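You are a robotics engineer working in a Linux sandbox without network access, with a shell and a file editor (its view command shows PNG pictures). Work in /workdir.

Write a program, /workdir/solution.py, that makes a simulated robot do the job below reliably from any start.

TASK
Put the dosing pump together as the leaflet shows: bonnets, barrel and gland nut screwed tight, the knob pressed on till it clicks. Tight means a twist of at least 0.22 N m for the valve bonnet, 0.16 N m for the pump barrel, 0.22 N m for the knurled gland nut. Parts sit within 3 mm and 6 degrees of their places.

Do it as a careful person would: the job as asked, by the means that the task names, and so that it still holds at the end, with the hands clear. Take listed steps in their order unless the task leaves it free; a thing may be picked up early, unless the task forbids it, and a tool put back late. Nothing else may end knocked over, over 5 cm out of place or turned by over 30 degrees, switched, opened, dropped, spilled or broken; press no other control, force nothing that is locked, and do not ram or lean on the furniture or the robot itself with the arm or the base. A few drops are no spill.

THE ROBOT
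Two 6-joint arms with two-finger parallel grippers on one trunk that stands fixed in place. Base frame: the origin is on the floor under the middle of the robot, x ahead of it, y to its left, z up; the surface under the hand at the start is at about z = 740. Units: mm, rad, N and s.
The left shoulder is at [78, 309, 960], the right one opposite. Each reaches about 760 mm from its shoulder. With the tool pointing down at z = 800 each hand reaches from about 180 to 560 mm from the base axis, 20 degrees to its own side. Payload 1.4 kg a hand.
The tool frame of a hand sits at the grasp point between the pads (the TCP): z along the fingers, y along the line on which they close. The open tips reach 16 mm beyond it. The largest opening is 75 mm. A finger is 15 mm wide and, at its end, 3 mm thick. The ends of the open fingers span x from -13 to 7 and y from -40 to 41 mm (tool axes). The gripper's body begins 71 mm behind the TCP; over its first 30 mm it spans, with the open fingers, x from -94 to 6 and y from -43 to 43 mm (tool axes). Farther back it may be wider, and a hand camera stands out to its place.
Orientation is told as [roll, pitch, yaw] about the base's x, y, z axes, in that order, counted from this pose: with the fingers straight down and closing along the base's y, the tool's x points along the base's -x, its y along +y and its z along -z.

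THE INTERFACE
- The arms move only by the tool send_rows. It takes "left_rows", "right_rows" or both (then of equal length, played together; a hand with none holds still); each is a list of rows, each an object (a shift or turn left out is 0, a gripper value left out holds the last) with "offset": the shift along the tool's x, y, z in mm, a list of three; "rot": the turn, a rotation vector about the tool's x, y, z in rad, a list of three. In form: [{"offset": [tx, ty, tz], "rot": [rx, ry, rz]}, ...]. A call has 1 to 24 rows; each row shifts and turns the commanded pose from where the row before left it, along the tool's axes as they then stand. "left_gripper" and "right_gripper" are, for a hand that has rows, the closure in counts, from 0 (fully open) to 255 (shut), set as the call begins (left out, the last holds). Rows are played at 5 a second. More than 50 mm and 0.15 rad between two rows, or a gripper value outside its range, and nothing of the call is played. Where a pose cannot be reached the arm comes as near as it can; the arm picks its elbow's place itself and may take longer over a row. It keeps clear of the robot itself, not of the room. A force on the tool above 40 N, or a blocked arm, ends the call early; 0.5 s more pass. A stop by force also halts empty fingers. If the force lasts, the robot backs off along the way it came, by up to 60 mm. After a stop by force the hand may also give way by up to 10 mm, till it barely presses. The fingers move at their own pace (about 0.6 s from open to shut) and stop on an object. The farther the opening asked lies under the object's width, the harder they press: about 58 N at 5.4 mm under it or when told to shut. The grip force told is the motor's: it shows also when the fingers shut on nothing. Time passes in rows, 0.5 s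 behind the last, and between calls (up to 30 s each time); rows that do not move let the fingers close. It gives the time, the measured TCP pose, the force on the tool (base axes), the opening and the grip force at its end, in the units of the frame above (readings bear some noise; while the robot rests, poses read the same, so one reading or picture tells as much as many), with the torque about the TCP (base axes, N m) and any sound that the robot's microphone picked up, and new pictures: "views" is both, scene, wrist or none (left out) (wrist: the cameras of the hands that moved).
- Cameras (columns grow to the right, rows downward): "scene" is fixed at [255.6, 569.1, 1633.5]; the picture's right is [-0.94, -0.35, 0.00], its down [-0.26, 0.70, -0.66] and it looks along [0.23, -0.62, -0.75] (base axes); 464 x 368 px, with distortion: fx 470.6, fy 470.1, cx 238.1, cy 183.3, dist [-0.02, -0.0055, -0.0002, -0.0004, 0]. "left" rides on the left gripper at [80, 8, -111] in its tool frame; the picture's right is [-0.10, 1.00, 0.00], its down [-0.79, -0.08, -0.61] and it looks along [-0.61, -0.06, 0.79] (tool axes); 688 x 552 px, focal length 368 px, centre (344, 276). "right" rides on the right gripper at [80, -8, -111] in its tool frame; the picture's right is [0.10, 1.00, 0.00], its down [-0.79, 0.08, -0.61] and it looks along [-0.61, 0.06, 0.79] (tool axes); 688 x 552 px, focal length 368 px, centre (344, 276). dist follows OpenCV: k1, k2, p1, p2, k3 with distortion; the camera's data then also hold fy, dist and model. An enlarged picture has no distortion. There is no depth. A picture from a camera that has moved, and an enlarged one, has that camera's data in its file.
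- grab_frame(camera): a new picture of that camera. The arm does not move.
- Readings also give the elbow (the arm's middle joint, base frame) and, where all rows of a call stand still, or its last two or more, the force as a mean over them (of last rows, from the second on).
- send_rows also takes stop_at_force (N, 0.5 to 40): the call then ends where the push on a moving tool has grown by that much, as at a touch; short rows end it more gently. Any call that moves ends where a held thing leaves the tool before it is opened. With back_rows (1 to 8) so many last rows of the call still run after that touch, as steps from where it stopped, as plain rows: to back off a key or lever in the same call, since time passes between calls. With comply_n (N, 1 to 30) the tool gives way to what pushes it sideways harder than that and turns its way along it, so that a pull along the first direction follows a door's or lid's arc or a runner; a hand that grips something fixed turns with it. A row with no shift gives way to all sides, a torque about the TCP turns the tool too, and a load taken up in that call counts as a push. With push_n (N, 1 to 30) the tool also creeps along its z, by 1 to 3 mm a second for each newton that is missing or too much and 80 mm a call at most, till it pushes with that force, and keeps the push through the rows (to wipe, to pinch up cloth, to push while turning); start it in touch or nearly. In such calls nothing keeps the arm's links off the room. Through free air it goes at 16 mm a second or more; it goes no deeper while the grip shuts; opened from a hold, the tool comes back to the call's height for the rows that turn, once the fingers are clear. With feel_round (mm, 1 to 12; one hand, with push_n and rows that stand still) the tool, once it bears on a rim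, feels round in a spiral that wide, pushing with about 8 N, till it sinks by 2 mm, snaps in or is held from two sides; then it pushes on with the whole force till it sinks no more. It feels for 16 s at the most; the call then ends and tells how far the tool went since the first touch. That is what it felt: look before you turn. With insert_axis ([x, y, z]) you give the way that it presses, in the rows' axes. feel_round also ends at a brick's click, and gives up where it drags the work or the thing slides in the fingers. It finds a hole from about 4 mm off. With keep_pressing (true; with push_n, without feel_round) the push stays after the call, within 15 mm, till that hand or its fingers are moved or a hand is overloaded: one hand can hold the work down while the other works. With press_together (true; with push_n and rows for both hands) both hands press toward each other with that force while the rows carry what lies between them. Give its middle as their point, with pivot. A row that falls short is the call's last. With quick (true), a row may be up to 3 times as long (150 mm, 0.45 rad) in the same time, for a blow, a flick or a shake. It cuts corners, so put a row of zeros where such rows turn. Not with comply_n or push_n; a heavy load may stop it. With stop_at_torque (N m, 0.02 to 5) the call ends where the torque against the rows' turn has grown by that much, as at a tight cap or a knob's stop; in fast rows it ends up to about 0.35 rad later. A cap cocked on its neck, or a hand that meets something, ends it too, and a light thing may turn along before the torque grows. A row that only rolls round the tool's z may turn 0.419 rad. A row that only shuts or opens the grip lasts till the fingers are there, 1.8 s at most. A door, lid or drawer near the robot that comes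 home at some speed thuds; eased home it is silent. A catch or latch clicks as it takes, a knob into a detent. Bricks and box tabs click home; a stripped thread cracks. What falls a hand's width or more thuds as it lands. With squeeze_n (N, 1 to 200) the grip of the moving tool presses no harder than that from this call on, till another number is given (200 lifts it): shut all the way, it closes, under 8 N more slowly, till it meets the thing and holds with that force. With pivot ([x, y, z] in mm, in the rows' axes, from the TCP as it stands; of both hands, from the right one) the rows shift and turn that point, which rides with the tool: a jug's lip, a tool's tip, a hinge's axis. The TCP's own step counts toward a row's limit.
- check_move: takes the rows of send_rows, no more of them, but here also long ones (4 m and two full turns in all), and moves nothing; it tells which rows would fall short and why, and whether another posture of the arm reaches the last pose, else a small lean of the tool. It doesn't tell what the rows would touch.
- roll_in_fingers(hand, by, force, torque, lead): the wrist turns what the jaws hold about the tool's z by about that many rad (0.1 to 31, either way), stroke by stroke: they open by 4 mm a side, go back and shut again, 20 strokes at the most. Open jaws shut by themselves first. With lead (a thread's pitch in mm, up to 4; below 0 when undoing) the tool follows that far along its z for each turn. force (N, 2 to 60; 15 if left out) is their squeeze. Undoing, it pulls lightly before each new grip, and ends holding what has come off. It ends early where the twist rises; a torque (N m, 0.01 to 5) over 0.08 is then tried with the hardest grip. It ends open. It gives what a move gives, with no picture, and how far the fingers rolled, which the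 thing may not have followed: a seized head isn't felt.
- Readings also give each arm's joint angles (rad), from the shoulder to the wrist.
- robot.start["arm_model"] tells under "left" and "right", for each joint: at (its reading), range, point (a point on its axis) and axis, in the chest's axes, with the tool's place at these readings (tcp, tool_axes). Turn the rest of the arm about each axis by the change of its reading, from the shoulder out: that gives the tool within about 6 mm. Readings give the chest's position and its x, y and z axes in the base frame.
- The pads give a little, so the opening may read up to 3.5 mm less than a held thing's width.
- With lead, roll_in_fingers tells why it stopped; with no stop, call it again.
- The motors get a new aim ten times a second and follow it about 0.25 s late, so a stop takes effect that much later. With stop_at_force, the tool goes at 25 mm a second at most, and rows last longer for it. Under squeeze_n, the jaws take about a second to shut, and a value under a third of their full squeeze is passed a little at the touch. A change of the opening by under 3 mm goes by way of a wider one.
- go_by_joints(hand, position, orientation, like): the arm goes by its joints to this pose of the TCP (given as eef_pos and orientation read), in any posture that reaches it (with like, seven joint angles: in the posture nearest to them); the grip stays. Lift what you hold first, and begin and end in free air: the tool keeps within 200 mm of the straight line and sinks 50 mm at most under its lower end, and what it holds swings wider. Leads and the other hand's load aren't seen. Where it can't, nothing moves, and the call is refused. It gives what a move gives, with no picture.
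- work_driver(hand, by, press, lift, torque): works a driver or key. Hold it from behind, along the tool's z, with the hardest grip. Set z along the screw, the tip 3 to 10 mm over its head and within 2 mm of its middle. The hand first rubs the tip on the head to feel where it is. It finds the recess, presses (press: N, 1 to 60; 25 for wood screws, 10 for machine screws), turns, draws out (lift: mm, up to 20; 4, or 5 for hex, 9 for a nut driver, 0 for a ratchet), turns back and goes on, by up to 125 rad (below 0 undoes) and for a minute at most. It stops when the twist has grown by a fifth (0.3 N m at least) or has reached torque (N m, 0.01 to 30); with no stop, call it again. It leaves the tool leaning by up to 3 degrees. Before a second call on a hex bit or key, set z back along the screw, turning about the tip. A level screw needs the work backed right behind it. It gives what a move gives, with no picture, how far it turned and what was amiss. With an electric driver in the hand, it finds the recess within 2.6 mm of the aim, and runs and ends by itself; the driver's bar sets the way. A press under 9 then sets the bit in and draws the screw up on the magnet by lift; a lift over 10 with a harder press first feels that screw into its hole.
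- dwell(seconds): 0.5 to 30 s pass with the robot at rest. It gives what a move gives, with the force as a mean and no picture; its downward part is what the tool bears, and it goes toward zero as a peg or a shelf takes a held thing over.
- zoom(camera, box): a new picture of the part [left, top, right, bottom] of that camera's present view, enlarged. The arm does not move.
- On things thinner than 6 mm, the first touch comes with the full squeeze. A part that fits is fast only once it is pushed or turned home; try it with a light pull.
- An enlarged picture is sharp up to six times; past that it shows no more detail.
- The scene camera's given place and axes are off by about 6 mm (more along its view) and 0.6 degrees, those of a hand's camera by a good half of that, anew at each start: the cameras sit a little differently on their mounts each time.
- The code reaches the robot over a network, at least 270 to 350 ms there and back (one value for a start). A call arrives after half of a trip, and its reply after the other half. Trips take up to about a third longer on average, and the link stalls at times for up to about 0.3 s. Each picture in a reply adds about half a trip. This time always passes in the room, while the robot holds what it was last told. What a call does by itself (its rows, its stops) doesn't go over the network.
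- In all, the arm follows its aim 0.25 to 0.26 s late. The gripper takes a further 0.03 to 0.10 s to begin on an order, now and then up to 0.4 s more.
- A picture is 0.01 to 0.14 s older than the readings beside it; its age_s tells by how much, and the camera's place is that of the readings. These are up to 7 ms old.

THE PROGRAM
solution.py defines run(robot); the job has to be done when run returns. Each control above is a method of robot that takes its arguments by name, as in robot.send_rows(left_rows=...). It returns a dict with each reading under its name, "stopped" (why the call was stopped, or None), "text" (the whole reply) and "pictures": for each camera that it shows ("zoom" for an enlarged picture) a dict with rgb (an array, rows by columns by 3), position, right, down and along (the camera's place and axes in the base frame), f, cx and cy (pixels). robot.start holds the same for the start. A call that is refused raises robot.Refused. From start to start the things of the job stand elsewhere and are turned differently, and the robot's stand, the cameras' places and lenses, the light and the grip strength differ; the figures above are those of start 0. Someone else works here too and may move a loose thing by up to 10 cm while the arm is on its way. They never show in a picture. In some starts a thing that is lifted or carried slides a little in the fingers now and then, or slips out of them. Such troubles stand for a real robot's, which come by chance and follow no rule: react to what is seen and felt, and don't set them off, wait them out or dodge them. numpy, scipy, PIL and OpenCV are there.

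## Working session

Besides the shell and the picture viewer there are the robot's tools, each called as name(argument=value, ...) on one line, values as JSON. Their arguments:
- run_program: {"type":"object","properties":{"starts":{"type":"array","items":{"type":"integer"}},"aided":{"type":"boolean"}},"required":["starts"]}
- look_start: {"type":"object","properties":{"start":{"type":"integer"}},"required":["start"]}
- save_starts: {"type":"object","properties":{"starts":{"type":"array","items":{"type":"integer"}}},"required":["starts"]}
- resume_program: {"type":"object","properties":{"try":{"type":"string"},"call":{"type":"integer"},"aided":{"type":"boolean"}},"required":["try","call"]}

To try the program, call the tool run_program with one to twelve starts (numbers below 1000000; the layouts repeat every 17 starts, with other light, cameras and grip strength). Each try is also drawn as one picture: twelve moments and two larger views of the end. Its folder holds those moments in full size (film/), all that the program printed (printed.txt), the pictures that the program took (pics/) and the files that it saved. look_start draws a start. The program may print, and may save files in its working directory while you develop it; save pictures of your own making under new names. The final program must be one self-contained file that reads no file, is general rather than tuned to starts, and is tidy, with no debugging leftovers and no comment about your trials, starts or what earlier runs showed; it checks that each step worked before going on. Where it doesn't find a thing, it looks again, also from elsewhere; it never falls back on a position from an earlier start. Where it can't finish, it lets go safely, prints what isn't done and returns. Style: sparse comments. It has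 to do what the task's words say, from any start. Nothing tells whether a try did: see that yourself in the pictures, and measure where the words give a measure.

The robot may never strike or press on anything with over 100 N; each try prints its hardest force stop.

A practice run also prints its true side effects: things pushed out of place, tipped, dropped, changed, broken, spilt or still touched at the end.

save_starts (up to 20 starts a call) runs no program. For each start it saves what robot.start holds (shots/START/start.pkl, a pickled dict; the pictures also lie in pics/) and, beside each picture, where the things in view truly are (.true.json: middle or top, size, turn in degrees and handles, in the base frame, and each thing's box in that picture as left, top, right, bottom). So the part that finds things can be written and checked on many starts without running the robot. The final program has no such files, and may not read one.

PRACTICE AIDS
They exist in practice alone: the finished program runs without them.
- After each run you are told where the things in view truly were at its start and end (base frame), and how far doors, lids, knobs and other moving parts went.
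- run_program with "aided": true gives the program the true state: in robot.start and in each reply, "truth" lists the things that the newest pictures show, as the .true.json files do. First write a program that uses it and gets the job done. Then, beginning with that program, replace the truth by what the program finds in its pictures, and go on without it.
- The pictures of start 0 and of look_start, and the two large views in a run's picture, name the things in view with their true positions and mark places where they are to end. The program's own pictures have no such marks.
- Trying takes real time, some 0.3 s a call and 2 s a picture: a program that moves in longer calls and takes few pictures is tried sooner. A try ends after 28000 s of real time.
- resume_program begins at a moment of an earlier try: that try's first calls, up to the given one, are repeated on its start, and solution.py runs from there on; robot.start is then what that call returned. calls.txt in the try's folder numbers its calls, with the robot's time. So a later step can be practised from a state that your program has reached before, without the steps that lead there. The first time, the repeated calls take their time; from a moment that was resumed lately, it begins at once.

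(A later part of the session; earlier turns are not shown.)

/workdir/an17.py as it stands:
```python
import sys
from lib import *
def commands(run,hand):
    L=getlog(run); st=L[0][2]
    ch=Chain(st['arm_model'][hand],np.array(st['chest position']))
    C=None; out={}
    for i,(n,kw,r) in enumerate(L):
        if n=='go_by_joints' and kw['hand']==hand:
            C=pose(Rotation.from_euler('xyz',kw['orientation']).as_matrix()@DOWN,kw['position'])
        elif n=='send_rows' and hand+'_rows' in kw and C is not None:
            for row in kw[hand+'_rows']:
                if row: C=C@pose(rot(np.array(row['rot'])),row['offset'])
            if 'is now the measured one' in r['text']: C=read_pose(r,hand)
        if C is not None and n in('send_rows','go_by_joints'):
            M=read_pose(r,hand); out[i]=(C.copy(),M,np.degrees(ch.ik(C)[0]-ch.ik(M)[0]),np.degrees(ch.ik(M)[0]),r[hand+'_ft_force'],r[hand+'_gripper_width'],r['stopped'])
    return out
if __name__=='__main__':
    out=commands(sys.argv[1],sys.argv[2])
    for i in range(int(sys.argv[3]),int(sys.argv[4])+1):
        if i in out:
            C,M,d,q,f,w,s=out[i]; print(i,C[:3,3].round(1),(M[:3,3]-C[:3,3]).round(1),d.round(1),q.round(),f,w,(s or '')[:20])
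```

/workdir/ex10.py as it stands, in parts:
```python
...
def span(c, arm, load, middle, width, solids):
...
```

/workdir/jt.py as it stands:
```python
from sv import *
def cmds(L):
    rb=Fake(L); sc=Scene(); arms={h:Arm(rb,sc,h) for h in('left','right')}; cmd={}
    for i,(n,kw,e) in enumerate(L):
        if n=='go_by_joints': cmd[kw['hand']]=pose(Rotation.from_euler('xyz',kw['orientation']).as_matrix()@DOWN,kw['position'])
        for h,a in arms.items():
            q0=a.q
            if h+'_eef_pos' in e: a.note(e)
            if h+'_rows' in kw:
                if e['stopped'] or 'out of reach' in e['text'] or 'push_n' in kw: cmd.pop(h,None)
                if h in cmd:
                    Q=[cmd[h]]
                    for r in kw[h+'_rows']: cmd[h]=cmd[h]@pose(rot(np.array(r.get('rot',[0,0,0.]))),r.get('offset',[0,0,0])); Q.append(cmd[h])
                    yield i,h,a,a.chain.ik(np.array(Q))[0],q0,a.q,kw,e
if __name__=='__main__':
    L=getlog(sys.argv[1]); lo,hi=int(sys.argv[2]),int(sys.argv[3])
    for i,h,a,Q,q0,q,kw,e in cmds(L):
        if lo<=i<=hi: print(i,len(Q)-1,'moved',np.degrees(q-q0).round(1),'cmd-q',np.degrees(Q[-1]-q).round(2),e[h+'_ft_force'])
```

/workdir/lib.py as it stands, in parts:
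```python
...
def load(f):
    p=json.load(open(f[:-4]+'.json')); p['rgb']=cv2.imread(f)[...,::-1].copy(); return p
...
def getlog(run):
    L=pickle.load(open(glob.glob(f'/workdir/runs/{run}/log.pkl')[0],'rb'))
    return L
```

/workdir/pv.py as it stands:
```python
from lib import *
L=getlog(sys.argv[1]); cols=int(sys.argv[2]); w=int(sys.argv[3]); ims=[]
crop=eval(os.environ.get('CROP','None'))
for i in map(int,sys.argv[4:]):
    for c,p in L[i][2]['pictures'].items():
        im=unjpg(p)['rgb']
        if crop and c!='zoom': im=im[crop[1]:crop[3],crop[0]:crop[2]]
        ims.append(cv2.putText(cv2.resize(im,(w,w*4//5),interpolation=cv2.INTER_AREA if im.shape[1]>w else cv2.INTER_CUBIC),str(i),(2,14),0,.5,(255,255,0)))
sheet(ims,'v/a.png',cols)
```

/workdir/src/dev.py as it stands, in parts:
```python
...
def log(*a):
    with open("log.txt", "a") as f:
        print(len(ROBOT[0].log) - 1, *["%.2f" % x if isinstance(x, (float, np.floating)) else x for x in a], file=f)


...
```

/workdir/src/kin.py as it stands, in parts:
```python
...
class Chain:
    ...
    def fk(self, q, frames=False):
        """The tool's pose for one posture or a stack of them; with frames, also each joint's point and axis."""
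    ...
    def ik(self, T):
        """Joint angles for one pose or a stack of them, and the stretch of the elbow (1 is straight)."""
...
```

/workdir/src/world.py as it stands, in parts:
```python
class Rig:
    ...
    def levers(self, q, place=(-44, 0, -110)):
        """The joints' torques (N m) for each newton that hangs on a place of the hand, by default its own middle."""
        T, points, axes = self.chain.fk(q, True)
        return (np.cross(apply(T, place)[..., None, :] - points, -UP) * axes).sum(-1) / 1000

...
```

```bash
cd /workdir && export OMP_NUM_THREADS=1; python an17.py 028_start21 left 332 339; python an17.py 028_start21 left 364 369; python an17.py 028_start21 left 390 394; echo; python an17.py 028_start24 right 269 280; cat src/vision.py | sed -n 1,200p
```

```text
332 [489.4 257.4 979.5] [ 0.5 -0.6  1.2] [-0.3  0.9 -1.2  1.1 -0.8 -0.4] [ 5. 39. 50. 80. 85. -7.] [-4.0, -0.1, -1.6] 10.9 
333 [487.3 252.4 971. ] [ -0.2   1.8 -10.8] [ 0.5 -2.1  1.  -1.   0.8  0.8] [ 6. 35. 63. 70. 88. -4.] [2.9, -0.1, 0.5] 10.9 
334 [485.3 248.9 962.1] [ -0.8   1.7 -11.1] [ 0.3 -2.3  1.3 -1.4  0.5  0.7] [ 7. 33. 68. 66. 91. -2.] [3.2, -0.5, -1.2] 10.9 
335 [482.9 247.  902.1] [ 8.6  0.2 20. ] [ 0.3  1.6  1.9 -0.4  0.4  0.4] [ 8. 30. 80. 53. 92. -0.] [-1.4, 0.4, 4.5] 10.9 
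336 [482.4 247.1 900.9] [ 9.1  0.1 21.1] [ 0.3  1.7  2.  -0.4  0.4  0.4] [ 8. 30. 80. 53. 92. -0.] [-0.3, 0.2, 4.5] 10.9 
337 [472.  249.  863.4] [19.3 -1.8 35.8] [ 0.2  3.4  2.5  0.4  0.  -0.5] [ 8. 31. 84. 48. 92. -0.] [-0.5, 0.3, 10.5] 10.9 
338 [477.8 248.  882.3] [13.3 -0.9 17.3] [ 0.2  1.5  1.3  1.1  0.1 -0.3] [ 8. 31. 84. 48. 92. -0.] [-1.8, -0.7, 4.7] 10.9 
339 [466.3 250.7 863.5] [23.9 -2.5 19.9] [ 0.1  1.8  1.4  3.3 -0.  -0.3] [ 8. 31. 87. 44. 92. -1.] [2.2, -0.4, 1.6] 10.9 
364 [490.1 257.3 978.6] [ 0.3 -0.6  1.4] [-0.4  1.  -1.4  1.2 -0.9 -0.5] [ 5. 40. 50. 80. 85. -7.] [-4.0, 0.4, -1.8] 10.9 
365 [488.  252.4 970.2] [ -0.8   2.4 -12.3] [ 0.4 -2.1  0.7 -0.9  0.5  0.6] [ 6. 35. 62. 71. 89. -4.] [3.8, -0.5, 0.9] 10.9 
366 [486.4 248.1 962.8] [ -1.8   2.2 -11.6] [ 0.3 -2.   0.6 -1.   0.3  0.5] [ 7. 32. 69. 65. 91. -2.] [3.0, 0.4, -1.0] 10.9 
367 [484.7 246.5 902. ] [13.  -0.4 25.9] [0.2 2.4 1.7 0.7 0.1 0.3] [ 8. 30. 79. 52. 92. -0.] [-2.0, 0.1, 8.7] 10.9 
368 [478.  247.6 894. ] [19.5 -1.3 33.6] [ 0.1  3.1  2.3  1.4 -0.2  0.1] [ 8. 30. 79. 52. 92. -0.] [-1.0, 0.3, 10.5] 10.9 
369 [466.9 249.4 857.5] [29.9 -2.4 67.4] [ 0.   6.2  5.  -0.8 -0.6 -0.1] [ 8. 29. 81. 50. 92. -0.] [-4.7, -0.2, 23.6] 10.9 
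390 [491.4 246.9 979.9] [-2.2 -3.4 -0.7] [-0.3  1.  -1.6  1.1  0.7  0.7] [11. 29. 69. 64. 99.  5.] [-4.2, 0.5, -2.7] 11.1 
391 [488.4 248.5 970.6] [ -1.2  -1.2 -11.9] [-0.3 -2.4  1.3 -1.6 -0.5 -0.6] [ 9. 25. 79. 55. 96.  2.] [3.0, -1.6, 0.0] 11.1 
392 [485.2 250.4 961.2] [ -1.7  -1.6 -12. ] [-0.4 -2.3  1.1 -1.4 -0.6 -0.7] [ 8. 22. 85. 49. 94.  1.] [2.2, -0.4, 0.3] 11.1 
393 [482.9 252.5 900.8] [-0.4 -1.1  6.2] [-0.4  0.6  0.5 -0.8 -0.6 -0.5] [ 7. 22. 96. 37. 92. -1.] [-0.4, 0.0, 0.0] 11.1 
394 [482.  251.5 874.2] [ 0.9 -0.6  6.8] [-0.2  0.4  1.1 -1.4 -0.3  0.1] [ 7. 24. 99. 33. 92. -1.] [-1.3, -0.1, 0.5] 11.1 

269 [477.6 112.9 905.3] [-11.6  -8.  -14.8] [-0.2  1.  -3.9  0.4  0.3 -0.4] [47. 47. 63. 32. 94. -8.] [-3.1, -3.2, -3.1] 39.6 
270 [486.8 112.2 887.3] [-10.   -7.4  -3.8] [-0.4  1.1 -1.8 -1.6 -0.8  0.4] [45. 48. 64. 30. 93. -4.] [0.4, -0.4, -2.1] 39.6 
271 [486.  106.9 866.3] [-7.6 -5.  -2. ] [-0.4  0.8 -1.2 -1.3 -0.7  0.5] [44. 50. 66. 27. 91. -3.] [-0.1, -1.0, -1.8] 39.6 
272 [482.7 112.8 921.6] [ -8.6 -10.9 -45.3] [ 0.5 -2.6 -3.2  0.6  1.1 -0.8] [46. 49. 64. 30. 93. -7.] [-0.3, -0.9, -4.4] 39.6 
273 [487.  107.8 869.8] [-9.1 -7.7 -3.8] [-0.3  1.  -1.6 -1.6 -0.7  0.7] [44. 49. 66. 28. 91. -3.] [0.1, -0.2, -1.6] 39.6 
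274 [482.7 112.8 921.6] [ -9.7 -11.1 -47.6] [ 0.3 -2.9 -3.   0.3  0.7 -0.9] [46. 49. 64. 30. 94. -6.] [-0.6, 0.0, -4.3] 39.6 
275 [487.8 109.1 871.6] [-7.9 -7.8 -3.1] [-0.2  0.9 -1.3 -1.7 -0.7  0.7] [44. 49. 65. 28. 91. -3.] [-0.6, 0.5, -1.6] 39.6 
276 [482.7 112.8 921.6] [-11.6 -12.7 -49.5] [ 0.4 -2.5 -4.   0.7  0.8 -1. ] [46. 49. 65. 30. 94. -6.] [-0.7, -1.0, -4.8] 39.6 
277 [488.6 110.7 874.4] [-10.5  -9.3  -7.4] [-0.3  0.8 -1.9 -1.8 -0.8  0.4] [44. 49. 65. 28. 92. -3.] [-0.9, -1.6, -1.9] 39.6 
278 [482.7 112.8 921.6] [-11.4 -12.3 -49.1] [ 0.3 -2.6 -3.8  0.6  0.9 -0.8] [46. 49. 65. 30. 94. -7.] [-0.6, -0.2, -4.3] 39.6 
279 [489.6 112.1 876.3] [-9.1 -7.3 -6.3] [-0.3  0.8 -1.9 -1.2 -0.6  0.4] [45. 49. 65. 27. 91. -3.] [-0.3, -1.1, -1.8] 39.6 
280 [490.9 110.1 859.6] [-9.7 -5.5  8.8] [-0.4  1.7 -0.2 -3.5 -0.5  0.4] [44. 49. 65. 27. 90. -1.] [-0.6, 0.0, 3.7] 39.6 


def sample(image, uv):
    flat = np.float32(uv).reshape(-1, 2)
    flat = np.resize(flat, (-(-len(flat) // 1024), 1024, 2))
    out = cv2.remap(image, flat, None, cv2.INTER_LINEAR, borderMode=cv2.BORDER_REPLICATE)
    return out.reshape(-1, *image.shape[2:])[:uv.size // 2].reshape(uv.shape[:-1] + image.shape[2:])


def ramp(x, low, high):
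    return np.clip((x - low) / (high - low), 0, 1)


def thin(points, count):
    return points[np.linspace(0, len(points) - 1, min(count, len(points))).astype(int)]


def facing(middle, axis):
    """Axes of a round part with its x turned to the camera, and the step of the angle it is seen from."""
    toward = -unit(middle)
    cos = (toward * axis).sum(-1)
    x = unit(toward - cos[..., None] * axis + 1e-9)
    axes = np.stack([x, np.cross(axis, x), axis + 0 * x], -1)
    return axes, np.round(np.degrees(np.arccos(np.clip(cos, -1, 1))) / 3).astype(int)


Sight = namedtuple("Sight", "shape middle axis covariance score")


class View:
    """A picture from a hand camera; all places are in the camera's own frame."""

    def __init__(self, rgb, f, centre, free, table):
        self.rgb, self.f, self.centre, self.table = rgb, f, centre, np.float32(table)
        self.free, self.smaller = np.pad(free[2:-2, 2:-2], 2), {}

    @property
    @lru_cache(6)
    def smooth(self):
        return cv2.GaussianBlur(np.float32(self.rgb), (0, 0), 0.7)

    def pixel(self, P):
        return P[..., :2] / np.maximum(P[..., 2:], 1) * self.f + self.centre

    def ray(self, uv):
        d = (uv - self.centre) / self.f
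        return np.concatenate([d, np.ones_like(d[..., :1])], -1)

    def shows(self, uv):
        h, w = self.free.shape
        i = np.clip(uv + .5, 0, [w - 1, h - 1]).astype(int)
        return self.free[i[..., 1], i[..., 0]] > 0

    def hide(self, shape, middle, axis):
        """Leave out what a held part covers."""
        x, a = unit(np.cross(axis, middle)), np.arange(24)[:, None] * np.pi / 12
        circle = np.cos(a) * x + np.sin(a) * np.cross(axis, x)
        rims = [self.pixel(middle + (z - shape.height / 2) * axis + (r + 1.5) * circle) for r, z in shape.profile[:, :2]]
        for pair in zip(rims, rims[1:] + rims):
            cv2.fillConvexPoly(self.free, cv2.convexHull(np.int32(np.vstack(pair))), 0)
        self.smaller = {}

    def reduced(self, distance, density):
        """The picture scaled down to about so many pixels per mm at that distance."""
        k = int(max(1, round(self.f / distance / density)))
        if k > 1 and k not in self.smaller:
            h, w = (n // k for n in self.free.shape)
            rgb = cv2.resize(np.float32(self.rgb[:h * k, :w * k]), (w, h), interpolation=cv2.INTER_AREA)
            free = self.free[k // 2:h * k:k, k // 2:w * k:k]
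            self.smaller[k] = View(rgb, self.f / k, (self.centre + .5) / k - .5, free, self.table)
        return self.smaller.get(k, self)

    @property
    @lru_cache(6)
    def maps(self):
        """Edge strength in eight directions, and how much each pixel is of each colour class."""
        gx, gy = (cv2.Sobel(self.smooth, -1, k, 1 - k, scale=1 / 8) for k in (1, 0))
        light = (self.smooth.mean(2) + 30) ** 2
        xx, xy, yy = ((a * b).sum(2) / light for a, b in ((gx, gx), (gx, gy), (gy, gy)))
        power = [np.sqrt(np.maximum(xx * np.cos(a) ** 2 + xy * np.sin(2 * a) + yy * np.sin(a) ** 2, 0))
                 for a in np.float32(np.arange(8) * np.pi / 8)]
        lines = [np.maximum(power[k] - 1.5 * power[k - 4], 0) for k in range(8)]
        lines = np.array([cv2.GaussianBlur(cv2.dilate(g / (g + .04), np.ones((3, 3))), (0, 0), 1) for g in lines])
        r, g, b = np.moveaxis(self.smooth / self.table * np.float32([.58, .78, 1]), 2, 0)
        blue, top = (b - r) / (b + r + .15), np.maximum(np.maximum(r, g), b)
        grey = ramp(blue, .15, .08) * ramp(blue, -.22, -.12)
        warm, green = ramp(blue, -.15, -.3), (g - b) / np.maximum(r - b, .05)
        rough = np.sqrt(xx + yy)
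        metal = .8 * ramp(blue, .17, .08) * ramp(top, .3, .5)
        return {"lines": lines - .7 * lines.mean(0), "white": grey * ramp(top, .6, 1), "grey": grey * ramp(top, .3, .5),
                "black": ramp(top, .36, .2), "red": warm * ramp(green, .45, .3), "yellow": warm * ramp(green, .45, .6),
                "table": ramp(blue, .1, .17) * ramp(top, .25, .4) * ramp(rough, .12, .05),
                "sparkle": np.maximum(cv2.GaussianBlur(ramp(rough, .05, .25), (0, 0), .8), metal)}

    def scores(self, shape, middles, axis, count, coarse=False):
        """How well the edges, the colour and the colour just outside match with the part's middle at each place."""
        axes, steps = facing(middles, axis)
        steps = steps // 2 * 2
        out = np.zeros((len(middles), 3))
        lines, paint = self.maps["lines"], self.maps[shape.paint]
        for step in np.unique(steps):
            pick = steps == step
            E, face, halo = shape.aspect(step)
            turn = np.float32(axes[pick].transpose(1, 0, 2))
            middle = np.float32(middles[pick].T[..., None])

            def pixels(P):
                X, Y, Z = turn @ np.float32(P - [0, 0, shape.height / 2]).T + middle
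                k = np.float32(self.f) / np.maximum(Z, 1)
                return X * k + np.float32(self.centre[0]), Y * k + np.float32(self.centre[1])

            def cells(u, v):
                h, w = self.free.shape
                i = np.clip(v + .5, 0, h - 1).astype(np.int32) * w + np.clip(u + .5, 0, w - 1).astype(np.int32)
                return i, self.free.ravel()[i]

            E = thin(E[E[:, 6] >= .5 * coarse], count)
            (u, v), (u1, v1) = pixels(E[:, :3]), pixels(E[:, :3] + E[:, 3:6])
            way = (np.arctan2(v1 - v, u1 - u) * (8 / np.pi) + 12.5).astype(np.int32) & 7
            i, seen = cells(u, v)
            weight = np.float32(E[:, 6])
            total = np.maximum(seen @ weight, .8 * weight.sum())
            out[pick, 0] = lines.ravel()[way * self.free.size + i] * seen @ weight / total
            for k, P in ((1, thin(face, count // 2)), (2, thin(halo, count // 3))):
                i, seen = cells(*pixels(P))
                out[pick, k] = (paint.ravel()[i] * seen).sum(1) / np.maximum(seen.sum(1), .7 * len(P))
        return out

    def nearest_edges(self, uv, normal, reach):
        steps = np.arange(-reach - 1, reach + 1.1, .5)
        line = uv[:, None] + steps[:, None] * normal[:, None]
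        along = (normal[:, ::-1] * [1, -1])[:, None]
        colour = sum(sample(self.smooth, line + k * along) for k in (-1.2, 0, 1.2)) / 3
        slope = norm(colour[:, 2:] - colour[:, :-2], axis=-1)
        a, b, c, steps = slope[:, :-2], slope[:, 1:-1], slope[:, 2:], steps[2:-2]
        strength = b / (b + .06 * (colour[:, 2:-2].mean(-1) + 30)) * ((b >= a) & (b > c))
        best = np.arange(len(uv)), (strength * np.exp(-.5 * (steps / (.6 * reach)) ** 2)).argmax(1)
        a, b, c = a[best], b[best], c[best]
        return steps[best[1]] + np.clip(.25 * (a - c) / np.minimum(a - 2 * b + c, -1e-9), -.5, .5), strength[best]

    def pull(self, P, D, weight, about, reach, clear=True):
        """Normal equations for the shift and the turn about a point that lay these edge points on the picture's."""
        uv = self.pixel(P)
        normal = unit(self.pixel(P + .01 * D) - uv + 1e-12)[:, ::-1] * [1, -1]
        seen = self.shows(uv) * weight * clear
        miss, strength = self.nearest_edges(uv, normal, reach)
        G = self.f / P[:, 2:] * np.c_[normal, -(normal * P[:, :2]).sum(1) / P[:, 2]]
        score = (seen * strength * np.exp(-.5 * miss ** 2)).sum() / max(seen.sum(), .25 * weight.sum())
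        return np.c_[G, np.cross(P - about, G)], miss, seen * strength, score

    def refine(self, shape, middle, axis, slack, tilt=0.05, depth=0.05, clear=None):
        """Fit a part within `slack` mm of the place given; `clear` tells which points about its middle aren't hidden."""
        start = np.r_[middle, axis]
        ray, distance = unit(middle), norm(middle)
        prior = np.zeros((6, 6))
        prior[:3, :3] = np.eye(3) / 30 ** 2 + np.outer(ray, ray) / (depth * distance) ** 2
        prior[3:, 3:] = np.eye(3) / tilt ** 2
        first, step = max(2.5, slack * self.f / distance), None
        for reach in np.r_[np.geomspace(first, 2, 3 + int(first > 5)), 2, 2]:
            before, (axes, step) = step, facing(middle, axis)
            E = shape.aspect(int(step))[0]
            P = (E[:, :3] - [0, 0, shape.height / 2]) @ axes.T
            if step != before:
                seen = True if clear is None else clear(P)
            J, miss, weight, score = self.pull(P + middle, E[:, 3:6] @ axes.T, E[:, 6], middle, reach, seen)
            J[:, 3:] = np.cross(J[:, 3:], axis)
            x, H = robust_step(J, miss, weight, reach, prior, np.r_[middle, axis] - start)
            middle, axis = middle + x[:3], unit(axis + x[3:])
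        ray, distance = unit(middle), norm(middle)
        floor = np.diag([.12 ** 2] * 3 + [.006 ** 2] * 3) * 1.0
        floor[:3, :3] += np.outer(ray, ray) * distance ** 2 * (.005 ** 2 + (.2 * distance / self.f / shape.radius) ** 2)
        return Sight(shape, middle, axis, np.linalg.inv(H) + floor, score)


def robust_step(J, miss, weight, reach, prior, drift):
    x = np.zeros(J.shape[1])
    for _ in range(3):
        w = weight / (1 + ((miss - J @ x) / (.3 * reach)) ** 2) * min(1, 40 / max(weight.sum(), 1)) / .35 ** 2
        H = J.T @ (J * w[:, None]) + prior
        x = np.linalg.solve(H, J.T @ (w * miss) - prior @ drift)
    return x, H


def peaks(places, values, spacing, count, least):
    values, out = values.copy(), []
    while len(out) < count and len(values) and values.max() > least:
        out.append(values.argmax())
        values[norm(places - places[out[-1]], axis=1) < spacing] = -np.inf
    return out


def merit(shape, scores):
    edges, paint, halo = np.moveaxis(scores, -1, 0)
    if shape.paint == "sparkle":
        return .3 * edges + paint - halo
    return edges + .3 * paint - (0 if shape.paint == "grey" else .3 * halo)


def candidates(view, shape, up, drop, axis, count, region):
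    """Likely places, within a region, for the middle of a part that lies `drop` below the camera."""
```

```bash
cd /workdir && export OMP_NUM_THREADS=1; cat > an18.py <<'E'
from jt import *
L=getlog(sys.argv[1]); lo,hi=int(sys.argv[2]),int(sys.argv[3])
for i,h,a,Q,q0,q,kw,e in cmds(L):
    if lo<=i<=hi:
        print(i,'from',np.degrees(q0).round(1),'to',np.degrees(q).round(1))
        for k in Q[::2]:
            T=a.chain.fk(k); print('   ',np.degrees(k).round(1),T[:3,3].round(1),np.degrees(k[1:4].sum()).round(1))
E
python an18.py 028_start21 334 335; python an18.py 028_start24 270 272
```

```text
334 from [ 5.9 34.8 62.7 70.3 88.4 -3.8] to [ 7.1 32.5 68.4 65.5 90.6 -2. ]
    [ 6.3 32.7 63.7 69.2 89.1 -3. ] [487.4 252.4 971. ] 165.6
    [ 6.5 32.4 64.3 68.8 89.3 -2.9] [487.1 251.9 970.4] 165.4
    [ 6.7 31.9 65.5 67.8 89.7 -2.6] [486.6 250.9 969.1] 165.1
    [ 7.  31.1 67.1 66.4 90.2 -2.1] [486.  249.8 967. ] 164.7
    [ 7.3 30.6 68.6 65.1 90.7 -1.6] [485.6 249.3 964.2] 164.3
    [ 7.4 30.2 69.7 64.1 91.1 -1.3] [485.3 248.9 962.1] 164.0
    [ 7.4 30.2 69.7 64.1 91.1 -1.3] [485.3 248.9 962.1] 164.0
335 from [ 7.1 32.5 68.4 65.5 90.6 -2. ] to [ 7.9 29.9 79.6 52.6 92.3 -0. ]
    [ 7.4 30.2 69.7 64.1 91.1 -1.3] [485.3 248.9 962.1] 164.0
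    [ 7.6 29.9 70.7 63.3 91.4 -1. ] [485.1 248.5 960.4] 163.8
    [ 7.9 29.  72.9 61.2 92.1 -0.3] [484.6 247.8 956.3] 163.2
    [ 8.2 28.4 75.2 59.1 92.7  0.3] [484.2 247.  951.1] 162.6
    [ 8.2 28.6 76.5 57.8 92.7  0.3] [484.3 247.  943.6] 162.9
    [ 8.2 29.1 77.7 56.5 92.7  0.3] [484.2 246.9 935.2] 163.2
    [ 8.2 29.7 78.8 55.2 92.7  0.3] [484.1 246.9 925.9] 163.7
    [ 8.2 30.4 80.  53.9 92.7  0.3] [483.7 247.  915.7] 164.3
    [ 8.2 31.2 81.  52.7 92.7  0.3] [483.1 247.  905.5] 165.0
    [ 8.2 31.4 81.4 52.2 92.7  0.3] [483.  247.  902.1] 165.1
    [ 8.2 31.4 81.4 52.2 92.7  0.3] [483.  247.  902.1] 165.1
270 from [46.6 47.3 63.4 32.4 93.9 -7.7] to [45.2 48.2 63.9 29.5 92.5 -4.4]
    [46.4 48.3 59.5 32.8 94.1 -8.1] [477.5 112.9 905.3] 140.6
    [46.3 47.8 62.3 30.6 93.2 -7. ] [474.3 112.8 896.3] 140.7
    [46.  48.  62.3 30.2 93.1 -6.7] [476.8 112.1 895.7] 140.4
    [45.8 48.2 62.2 29.7 92.8 -6.1] [478.7 112.2 894.1] 140.2
    [45.5 48.5 62.2 29.3 92.6 -5.6] [480.7 112.2 892.4] 140.0
    [45.3 48.8 62.2 28.9 92.3 -5.1] [482.6 112.2 890.8] 139.8
    [45.  49.  62.2 28.4 92.  -4.6] [484.5 112.2 889.2] 139.6
    [44.8 49.3 62.1 28.1 91.8 -4.1] [486.2 112.2 887.7] 139.5
    [44.8 49.3 62.1 28.  91.7 -4. ] [486.7 112.2 887.3] 139.4
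    [44.8 49.3 62.1 28.  91.7 -4. ] [486.7 112.2 887.3] 139.4
271 from [45.2 48.2 63.9 29.5 92.5 -4.4] to [44.4 49.5 65.7 27.1 91.3 -3.2]
    [44.8 49.3 62.1 28.  91.7 -4. ] [486.7 112.2 887.3] 139.4
    [44.7 49.4 62.3 27.8 91.6 -3.9] [486.8 111.8 885.5] 139.5
    [44.6 49.6 62.6 27.5 91.5 -3.8] [486.9 111.2 882.8] 139.6
    [44.4 49.9 63.  26.9 91.3 -3.7] [487.4 110.1 877.9] 139.9
    [44.3 50.1 64.  26.4 91.  -3.3] [485.8 107.6 870.4] 140.6
    [44.1 50.3 64.4 26.  90.7 -2.8] [485.9 107.1 867.2] 140.7
    [44.  50.3 64.5 25.8 90.6 -2.7] [486.  107.  866.3] 140.7
    [44.  50.3 64.5 25.8 90.6 -2.7] [486.  107.  866.3] 140.7
272 from [44.4 49.5 65.7 27.1 91.3 -3.2] to [45.6 48.7 64.3 30.  93.5 -6.5]
    [44.  50.3 64.5 25.8 90.6 -2.7] [486.  107.  866.3] 140.7
    [45.  47.3 64.  27.3 92.4 -4.4] [484.1 110.3 897.2] 138.6
    [45.4 46.9 63.2 28.3 93.1 -5.3] [483.7 111.1 904.6] 138.3
    [46.  46.2 61.6 30.1 94.3 -6.9] [482.9 112.5 917.9] 137.9
```

```bash
cd /workdir && export OMP_NUM_THREADS=1; mkdir -p data/drops; cp runs/028_start27/log.pkl data/drops/028_start27.pkl; python pv.py 028_start27 4 400 362 363 368 400 446 454 497 543; sed -n 200,260p src/vision.py
```

```text
    """Likely places, within a region, for the middle of a part that lies `drop` below the camera."""
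    h, w = view.free.shape
    uv = np.stack(np.meshgrid(np.arange(3, w - 3, 2), np.arange(3, h - 3, 2)), -1).reshape(-1, 2)
    width = int(shape.size * view.f / drop) * 2 + 1
    likely = cv2.blur(view.maps[shape.paint], (width, width)) > (.04 if shape.kind == "piston" else .12)
    uv = uv[(likely & (view.free > 0))[uv[:, 1], uv[:, 0]]]
    rays = view.ray(uv)
    middles = rays * (drop / np.maximum(-rays @ up, 1e-3))[:, None]
    middles = middles[region(middles)]
    if len(middles) > 1500:
        rough = merit(shape, view.scores(shape, middles, axis, 20, coarse=True))
        middles = middles[np.argsort(-rough)[:1500]]
    rough = merit(shape, view.scores(shape, middles, axis, 90))
    return [(rough[i], middles[i]) for i in peaks(middles, rough, shape.radius, count, .2)]


# Sections of a finger: tool z, near and far tool x, thickness.
FINGER = np.array([(15, 6, -6, 3), (0, 7, -18, 4.6), (-20, 7, -34, 8), (-36, 7, -46, 14.5), (-52, 8, -60, 24),
                   (-70, 8, -70, 24)])


def finger_edges(width):
    near, far = np.array([5.8, 0, 14.9]), np.array([-5.85, 0, 14.9])
    lines = [(near + [0, 2.9, 0], [7, 4.55, 0], 20), (near, near + [0, 2.9, 0], 4), (near, far, 12),
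             (far, [-25.6, 0, -10], 30)]
    E = np.vstack([np.c_[np.linspace(a, b, n + 4)[2:-2] + [0, width / 2, 0], np.tile(unit(np.subtract(b, a)), (n, 1))]
                   for a, b, n in lines])
    E = np.vstack([E, E * [1, -1, 1, 1, -1, 1]])
    return E[:, :3], E[:, 3:]


def mask_fingers(view, tool, width, margin):
    """Mark the gripper in the view; `tool` is the tool's pose in the camera's frame."""
    hulls = [[(x, y, z) for x in (8, -60) for y in (-70, 70) for z in (-62, -75)]]
    for side in (1, -1):
        for pair in zip(FINGER, FINGER[1:]):
            hulls.append([(x, side * (width / 2 + y), z) for z, *xs, thick in pair for x in xs for y in (0, thick)])
    mask = np.zeros_like(view.free)
    for hull in hulls:
        cv2.fillConvexPoly(mask, cv2.convexHull(np.int32(view.pixel(apply(tool, hull)))), 1)
    mask[int(max(0, view.pixel(apply(tool, [8, 0, -62]))[1])):] = 1
    grow = int(margin * view.f / 140) * 2 + 1
    return 1 - cv2.dilate(mask, np.ones((grow, grow)))


def fit_fingers(view, tool, width):
    """The tool's pose in the camera's frame, as the open fingers show it; and how well they matched."""
    P, D = finger_edges(width)
    small = view.reduced(140, 1.5)
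    grid = np.arange(-9, 9.1, .6)
    shifts = np.stack(np.meshgrid(grid, grid, np.arange(-12, 13, 3.)), -1).reshape(-1, 1, 3)
    Q, way = apply(tool, P), small.pixel(apply(tool, P + D)) - small.pixel(apply(tool, P))
    way = np.round(np.arctan2(way[:, 1], way[:, 0]) * 8 / np.pi + 4).astype(int) % 8
    i = np.clip(small.pixel(Q + shifts) + .5, 0, np.array(small.free.shape[::-1]) - 1).astype(int)
    x = np.r_[shifts[small.maps["lines"][way, i[..., 1], i[..., 0]].mean(1).argmax(), 0], 0, 0, 0]
    prior = np.diag(1 / np.r_[3, 3, 5, [.006] * 3] ** 2)
    for reach in (8, 5, 3, 2, 2):
        T = pose(rot(x[3:]), x[:3]) @ tool
        J, miss, weight, score = view.pull(apply(T, P), D @ T[:3, :3].T, np.ones(len(P)), x[:3], reach)
        x = x + robust_step(J, miss, weight, reach, prior, x)[0]
    return pose(rot(x[3:]), x[:3]) @ tool, score
```

View /workdir/v/a.png

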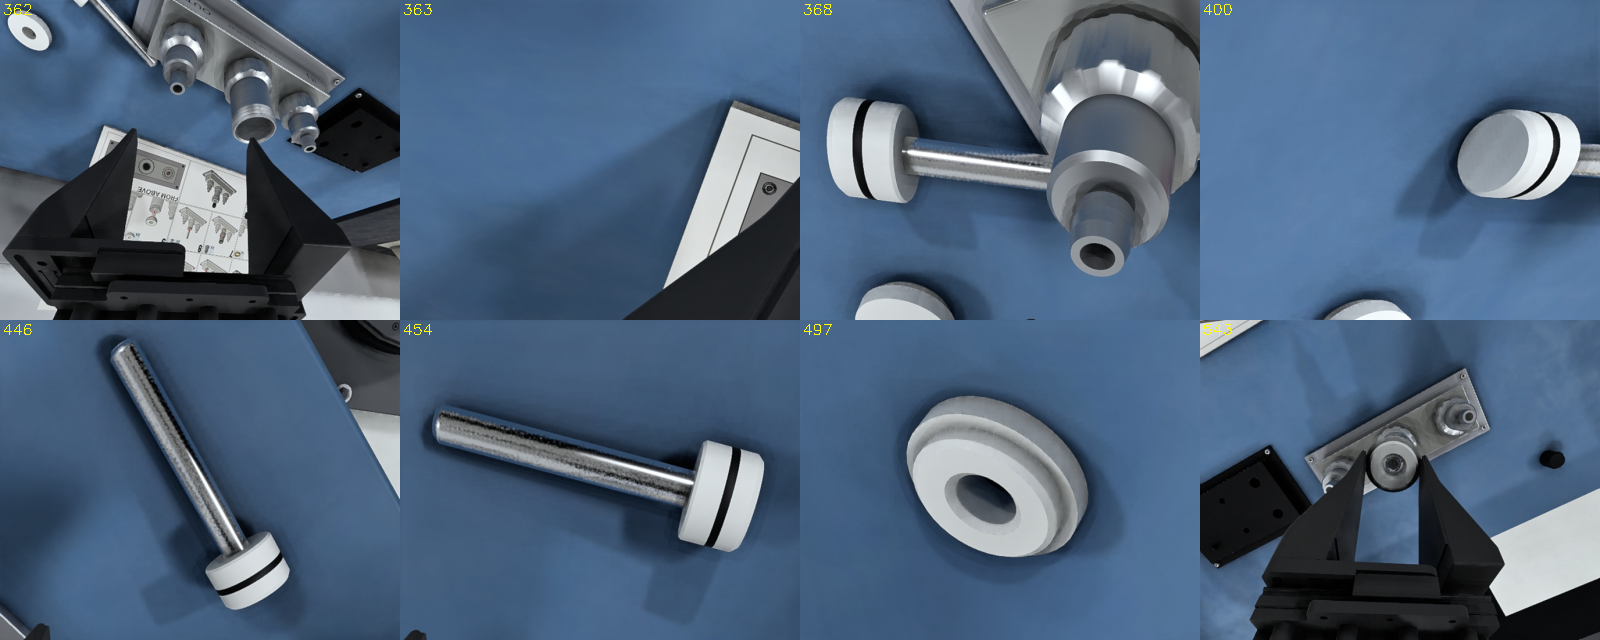

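```bash
cd /workdir && export OMP_NUM_THREADS=1; cat > an19.py <<'E'
from jt import *
import re
rows=[]
for run in sorted(glob.glob('runs/02[178]_start*')):
    run=run[5:]
    try: L=getlog(run)
    except Exception: continue
    lines={}
    for l in open(f'runs/{run}/log.txt'):
        p=l.split()
        if p and p[0].isdigit(): lines.setdefault(int(p[0]),[]).append(p[1:3])
    kind=None; hist={}
    for i,h,a,Q,q0,q,kw,e in cmds(L):
        for k in range(i-8,i):
            for p in lines.get(k,[]):
                if p[0]=='take': kind=p[1]
        tags=[p[0] for p in lines.get(i,[])]
        w=e[h+'_gripper_width']; f=e[h+'_finger_force']
        loaded=f>20 and w>4
        tag=next((t for t in('hover','gate','down','halfway','reading','turn','shut','pushed','press') if t in tags),'pic' if kw.get('views')=='wrist' else 'other')
        still=sum(1 for r in kw[h+'_rows'] if not r)
        # direction over the last degree of commanded travel
        d=np.zeros(6); span=np.zeros(6)
        for j in range(6):
            s=np.diff(Q[:,j]); s=s[np.abs(s)>1e-6]
            if len(s):
                sg=np.sign(s[-1]); n=len(s)-np.argmax(np.r_[np.sign(s[::-1])!=sg,True]); d[j]=sg; span[j]=abs(s[n:].sum())
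        rows.append(dict(run=run,i=i,h=h,tag=tag,still=still,kind=kind if loaded else None,lag=np.degrees(Q[-1]-q),moved=np.degrees(q-q0),d=d,span=np.degrees(span),lev=a.rig.levers(q),levtip=a.rig.levers(q,[0,0,15]),q=q,stretch=a.chain.ik(Q[-1][None].shape and a.chain.fk(Q[-1]))[1]))
    del L
pickle.dump(rows,open('data/lags.pkl','wb')); print(len(rows))
E
time python an19.py
```

```text
5655
real	0m27.794s
user	0m25.075s
sys	0m2.076s
```

```bash
cd /workdir && export OMP_NUM_THREADS=1; cat > an20.py <<'E'
import pickle,numpy as np
np.set_printoptions(precision=2,suppress=True,linewidth=200)
R=pickle.load(open('data/lags.pkl','rb'))
W={"bonnet":1.75,"barrel":1.75,"nut":1.75,"piston":1.4}
S=np.array([75,75,75,10,10,10])
R=[r for r in R if r['still']>=2 and r['tag'] in('hover','gate','down','pic','halfway')]
print(len(R))
for j in range(6):
    U=[r for r in R if r['span'][j]>3.5 or (r['span'][j]>1 and abs(r['moved'][j])>1 and r['moved'][j]*r['d'][j]>0)]
    y=np.array([r['lag'][j] for r in U]); d=np.array([r['d'][j] for r in U]); lev=np.array([r['lev'][j] for r in U])
    wl=np.array([np.degrees(W.get(r['kind'],0)*r['levtip'][j]/S[j]) for r in U])
    X=np.c_[d,d*np.abs(lev),wl,lev,np.ones(len(U))]
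    w=np.ones(len(U))
    for _ in range(8):
        c=np.linalg.lstsq(X*w[:,None],y*w,rcond=None)[0]; res=y-X@c; w=1/np.sqrt(1+(res/.5)**2)
    print('J%d'%(j+1),len(U),c,'mad %.2f'%(1.48*np.median(np.abs(res))),'rms %.2f'%res.std(),'lev',np.percentile(np.abs(lev),[5,50,95]))
    for tag in('hover','gate','down','pic','halfway'):
        m=np.array([r['tag']==tag for r in U])
        if m.sum()>5: print('     ',tag,m.sum(),'+: %.2f'%np.median((y-c[2]*wl)[m&(d>0)]) if (m&(d>0)).any() else '','-: %.2f'%np.median((y-c[2]*wl)[m&(d<0)]) if (m&(d<0)).any() else '',end='')
    print()
    out=[]
    for key in sorted({(r['run'],r['h']) for r in U}):
        m=np.array([(r['run'],r['h'])==key for r in U]); z=y-c[2]*wl
        if (m&(d>0)).sum()>5 and (m&(d<0)).sum()>5: a,b=np.median(z[m&(d>0)]),np.median(z[m&(d<0)]); out.append(((a-b)/2,(a+b)/2))
    out=np.array(out); print('      per arm half-width',np.percentile(out[:,0],[0,25,50,75,100]),'centre',np.percentile(out[:,1],[0,25,50,75,100]))
E
python an20.py
```

```text
1798
J1 993 [ 0.41  0.    0.    0.   -0.01] mad 0.14 rms 0.20 lev [0. 0. 0.]
      hover 143 +: 0.39 -: -0.42      gate 162 +: 0.39 -: -0.46      down 126 +: 0.42 -: -0.43      pic 561 +: 0.39 -: -0.39
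      per arm half-width [0.31 0.36 0.41 0.43 0.54] centre [-0.43 -0.04 -0.01  0.03  0.13]
J2 1398 [ 0.43  2.08 -0.91  0.14 -0.24] mad 0.26 rms 0.37 lev [0.3  0.44 0.55]
      hover 169 +: 1.09 -: -1.58      gate 169 +: 1.25 -: -1.60      down 241 +: 1.12       pic 787 +: 1.06 -: -1.49      halfway 32 +: 1.15 
      per arm half-width [1.09 1.28 1.31 1.38 1.52] centre [-0.42 -0.28 -0.2  -0.12  0.55]
J3 1495 [ 0.28  2.07 -0.78 -2.23  0.45] mad 0.43 rms 0.69 lev [0.21 0.29 0.33]
      hover 190 +: 0.66 -: -0.48      gate 206 +: 0.72       down 194 +: 0.66 -: -1.01      pic 858 +: 0.66 -: -1.07      halfway 47 +: 0.77 
      per arm half-width [0.48 0.79 0.9  0.96 1.22] centre [-1.78 -0.36 -0.23 -0.13  0.21]
J4 1651 [ 0.56  4.5  -0.91  0.29 -0.04] mad 0.40 rms 0.59 lev [0.   0.06 0.09]
      hover 206  -: -0.83      gate 290  -: -0.87      down 242 +: 0.13 -: -0.85      pic 863 +: 0.71 -: -0.74      halfway 50  -: -1.03
      per arm half-width [0.5  0.68 0.79 0.85 1.22] centre [-0.32 -0.18  0.03  0.09  0.86]
J5 1102 [ 0.66  8.48 -0.37 -2.34  0.01] mad 0.20 rms 0.23 lev [0.   0.   0.02]
      hover 207 +: 0.65 -: -0.62      gate 273 +: 0.70 -: -0.71      down 158 +: 0.75 -: -0.73      pic 445 +: 0.70 -: -0.67      halfway 19 +: 0.57 -: -0.63
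      per arm half-width [0.47 0.62 0.7  0.75 0.96] centre [-0.1  -0.04  0.03  0.06  0.66]
J6 1234 [  0.61 565.76  -2.98 447.68   0.01] mad 0.19 rms 0.44 lev [0. 0. 0.]
      hover 207 +: 0.66 -: -0.64      gate 268 +: 0.65 -: -0.62      down 157 +: 0.63 -: -0.62      pic 592 +: 0.60 -: -0.59      halfway 10 +: 0.66 -: -0.58
      per arm half-width [0.47 0.57 0.6  0.64 0.7 ] centre [-0.12 -0.05 -0.    0.08  0.2 ]
```

```bash
cd /workdir && export OMP_NUM_THREADS=1; python an17.py 028_start24 right 1 11 | cut -c1-130;  python an17.py 028_start24 right 248 268 | cut -c1-130; python - <<'E'
import pickle
L=pickle.load(open('runs/028_start24/log.pkl','rb'))
for i,(n,kw,r) in enumerate(L[:300]):
    if n=='go_by_joints' or (i and (r.get('stopped') or 'reach' in r['text'])): print(i,n,kw.get('hand'),[k for k in kw if 'rows' in k],(r.get('stopped') or '')[:60],[l[:200] for l in r['text'].split('\n') if 'reach' in l])
E
```

```text
3 [ 303.  -387.3  977.1] [-0.2  0.1 -1.9] [-0.  -0.  -0.4  0.4 -0.   0.1] [-17.   7.  98.  76.  91. -16.] [-1.5, -0.2, 0.0] 74.9 
4 [ 292.7 -531.9  959.8] [-3.7  3.6  1.9] [-0.3  0.7 -0.6 -0.6 -0.5  0.7] [-44.  20.  84.  74.  90.  -9.] [-0.8, 1.7, 0.1] 74.9 
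6 [ 416.9 -597.4 1003.1] [-6.2  3.3  1.6] [ 0.4  1.  -1.  -0.7  0.6  0.5] [-40.  29.  63.  63.  90.   0.] [-3.1, 1.0, -1.5] 74.9 
7 [ 516.8 -361.8 1021.2] [ -3.8  -1.1 -16.9] [ 0.4 -1.2 -1.3 -0.1  0.6 -0.3] [-8. 29. 63. 63. 90.  0.] [-0.2, 0.0, -1.6] 74.9 
8 [ 476.9 -113.5 1019.9] [  2.4  -0.2 -10. ] [ 0.4 -1.1 -0.4  0.6  0.7 -0.2] [24. 29. 62. 63. 90. -0.] [1.0, -0.6, -0.7] 74.9 
9 [294.8 -87.4 968.2] [ 4.5  2.  -4.7] [ 0.5 -1.1  0.3  0.8  0.7  0.5] [41. 20. 85. 75. 90.  9.] [1.5, 1.5, -0.1] 74.9 
10 [ 293.7 -283.2  909. ] [6.4 3.3 3.1] [-0.6  1.4  0.4  1.1 -0.2 -0.7] [ 5. 27. 95. 82. 91.  0.] [0.4, 0.1, 1.4] 74.9 
11 [ 204.  -576.8 1003.2] [ -3.9   5.3 -11.1] [-0.2 -1.  -1.4 -0.4 -0.5  0.5] [-63.  11.  89.  73.  90.   0.] [0.1, 0.6, -2.1] 74.
248 [ 199.9 -572.4  996. ] [-0.8 -1.4 -1.7] [ 0.2 -0.1 -0.2  0.4 -0.1  0.1] [-63.  10.  89.  73.  89.  -2.] [-0.9, -0.4, 0.3] 74.9
249 [ 199.9 -572.4  996. ] [-0.9 -1.4 -1.7] [ 0.2 -0.1 -0.2  0.4 -0.1  0.1] [-63.  10.  89.  73.  89.  -2.] [0.7, -0.4, 0.4] 74.9 
250 [ 414.  -260.2  801.3] [ 3.2 -1.6  5.5] [ 0.6  0.7  0.5 -0.5  0.8  0.5] [  9.  19. 126.   9.  97.   4.] [-0.9, -0.3, 0.8] 53.0
251 [ 413.4 -261.   781.7] [ 4.1 -0.7  5.9] [-0.1  0.7  0.5 -0.4 -0.7 -0.3] [  8.  21. 131.  -1.  94.   1.] [0.2, 0.7, 1.4] 53.0 
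252 [ 415.5 -259.6  754.3] [ 5.  -0.7  4.7] [-0.1  0.5  0.4 -0.1 -0.7 -0.4] [  6.  26. 135. -12.  90.  -1.] [0.4, 0.0, 0.2] 53.0 
253 [ 415.5 -259.6  754.3] [ 4.8 -0.8  4.5] [-0.1  0.5  0.3  0.2 -0.6 -0.3] [  6.  26. 135. -13.  90.  -1.] [-0.8, 1.0, 3.4] 37.5 
254 [ 426.4 -259.7  793.3] [ -7.2  -2.  -12.6] [-0.1 -1.7 -0.8  1.  -0.6  0. ] [  6.  21. 134.  -7.  90.  -1.] [0.6, -0.3, -1.8] 3
255 [474.6 105.1 847.7] [0.8 1.  5.8] [-0.   1.6 -2.2  2.  -0.1 -0.3] [46. 56. 54. 37. 94. -7.] [-2.8, -3.0, 0.1] 37.5 
256 [477.9  99.5 820.1] [ 0.4  1.  12.5] [-0.3  1.6 -0.5 -0.1 -0.9 -0.5] [44. 57. 57. 34. 90. -9.] [-0.6, 0.6, 1.2] 37.5 
257 [476.8 104.5 841.2] [ 1.4 -4.1 -3.1] [ 0.6  1.2 -3.2  2.5  1.   0.5] [45. 57. 56. 36. 92. -8.] [-2.6, -2.7, -1.2] 37.5 
258 [480.6 102.5 815.3] [ 0.1  2.1 13.1] [-0.4  1.6 -0.5 -0.  -0.8 -0.4] [ 44.  58.  56.  34.  87. -10.] [-0.3, -0.1, 0.7] 37.5 
259 [481.4 100.9 802.5] [ 1.1  1.7 15.9] [-0.1  1.9 -0.5 -0.2 -0.3 -0.3] [ 43.  59.  57.  32.  84. -11.] [-0.7, 0.2, 3.6] 37.5 
260 [482.5 102.6 818.4] [0.  0.1 0.8] [ 0.   0.2 -0.2  0.1  0.  -0. ] [ 43.  58.  57.  32.  84. -11.] [1.2, 2.0, 2.8] 37.5 
261 [482.5 102.6 818.4] [-1.2 -0.8 -1.8] [-0.   0.1 -0.6  0.3 -0.  -0. ] [ 43.  58.  58.  32.  84. -11.] [1.7, 0.8, 0.4] 48.2 
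262 [484.4 102.  859.6] [ -5.5  -4.3 -25.5] [-0.2 -1.7 -1.8  1.2 -0.6 -0.3] [ 42.  57.  56.  36.  83. -11.] [0.0, 0.2, -1.6] 48.2 
263 [ 567.3 -107.9  892.6] [ -2.5   1.8 -13.5] [-0.  -1.4 -0.1  0.2  1.   0.8] [23. 41. 76. 27. 98.  2.] [2.8, 1.0, -0.3] 54.4 
264 [ 567.6 -106.   874.2] [ -2.6  -1.7 -11.3] [-0.1 -1.3  0.2 -0.5 -0.8 -0.5] [22. 41. 81. 22. 94.  0.] [2.8, 1.2, 0.5] 54.4 
265 [ 563.9 -105.3  808.3] [ 3.   0.5 12.4] [-0.1  1.2  0.5 -0.7 -0.7 -0.3] [21. 44. 85. 13. 90. -1.] [-0.1, -0.1, 1.0] 54.4 
266 [ 562.2 -106.2  789.9] [ 3.5 -0.  11.2] [-0.   1.3 -0.2  0.2 -0.4  0.1] [21. 46. 87.  9. 90. -1.] [-1.2, -0.3, 0.8] 54.4 
267 [ 562.2 -106.2  789.9] [ 3.4  0.3 10.8] [ 0.   1.3 -0.2  0.3 -0.3  0. ] [21. 46. 87.  9. 90. -1.] [-1.2, 0.5, 3.3] 39.6 
268 [ 577.3 -103.2  851.1] [-18.2  -7.9 -40.4] [-0.  -2.8 -2.6  0.3 -0.4  0.1] [21. 44. 87. 12. 90. -1.] [0.0, -0.5, -4.1] 39.6 
1 go_by_joints left []  []
3 go_by_joints right []  []
130 send_rows None ['left_rows'] stopped in row 4 (left hand): the torque grew by the amount  []
179 go_by_joints left []  []
208 send_rows None ['left_rows'] stopped in row 4 (left hand): the torque grew by the amount  []
239 send_rows None ['left_rows'] stopped in row 3 (left hand): the torque grew by the amount  []
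248 go_by_joints left []  []
```

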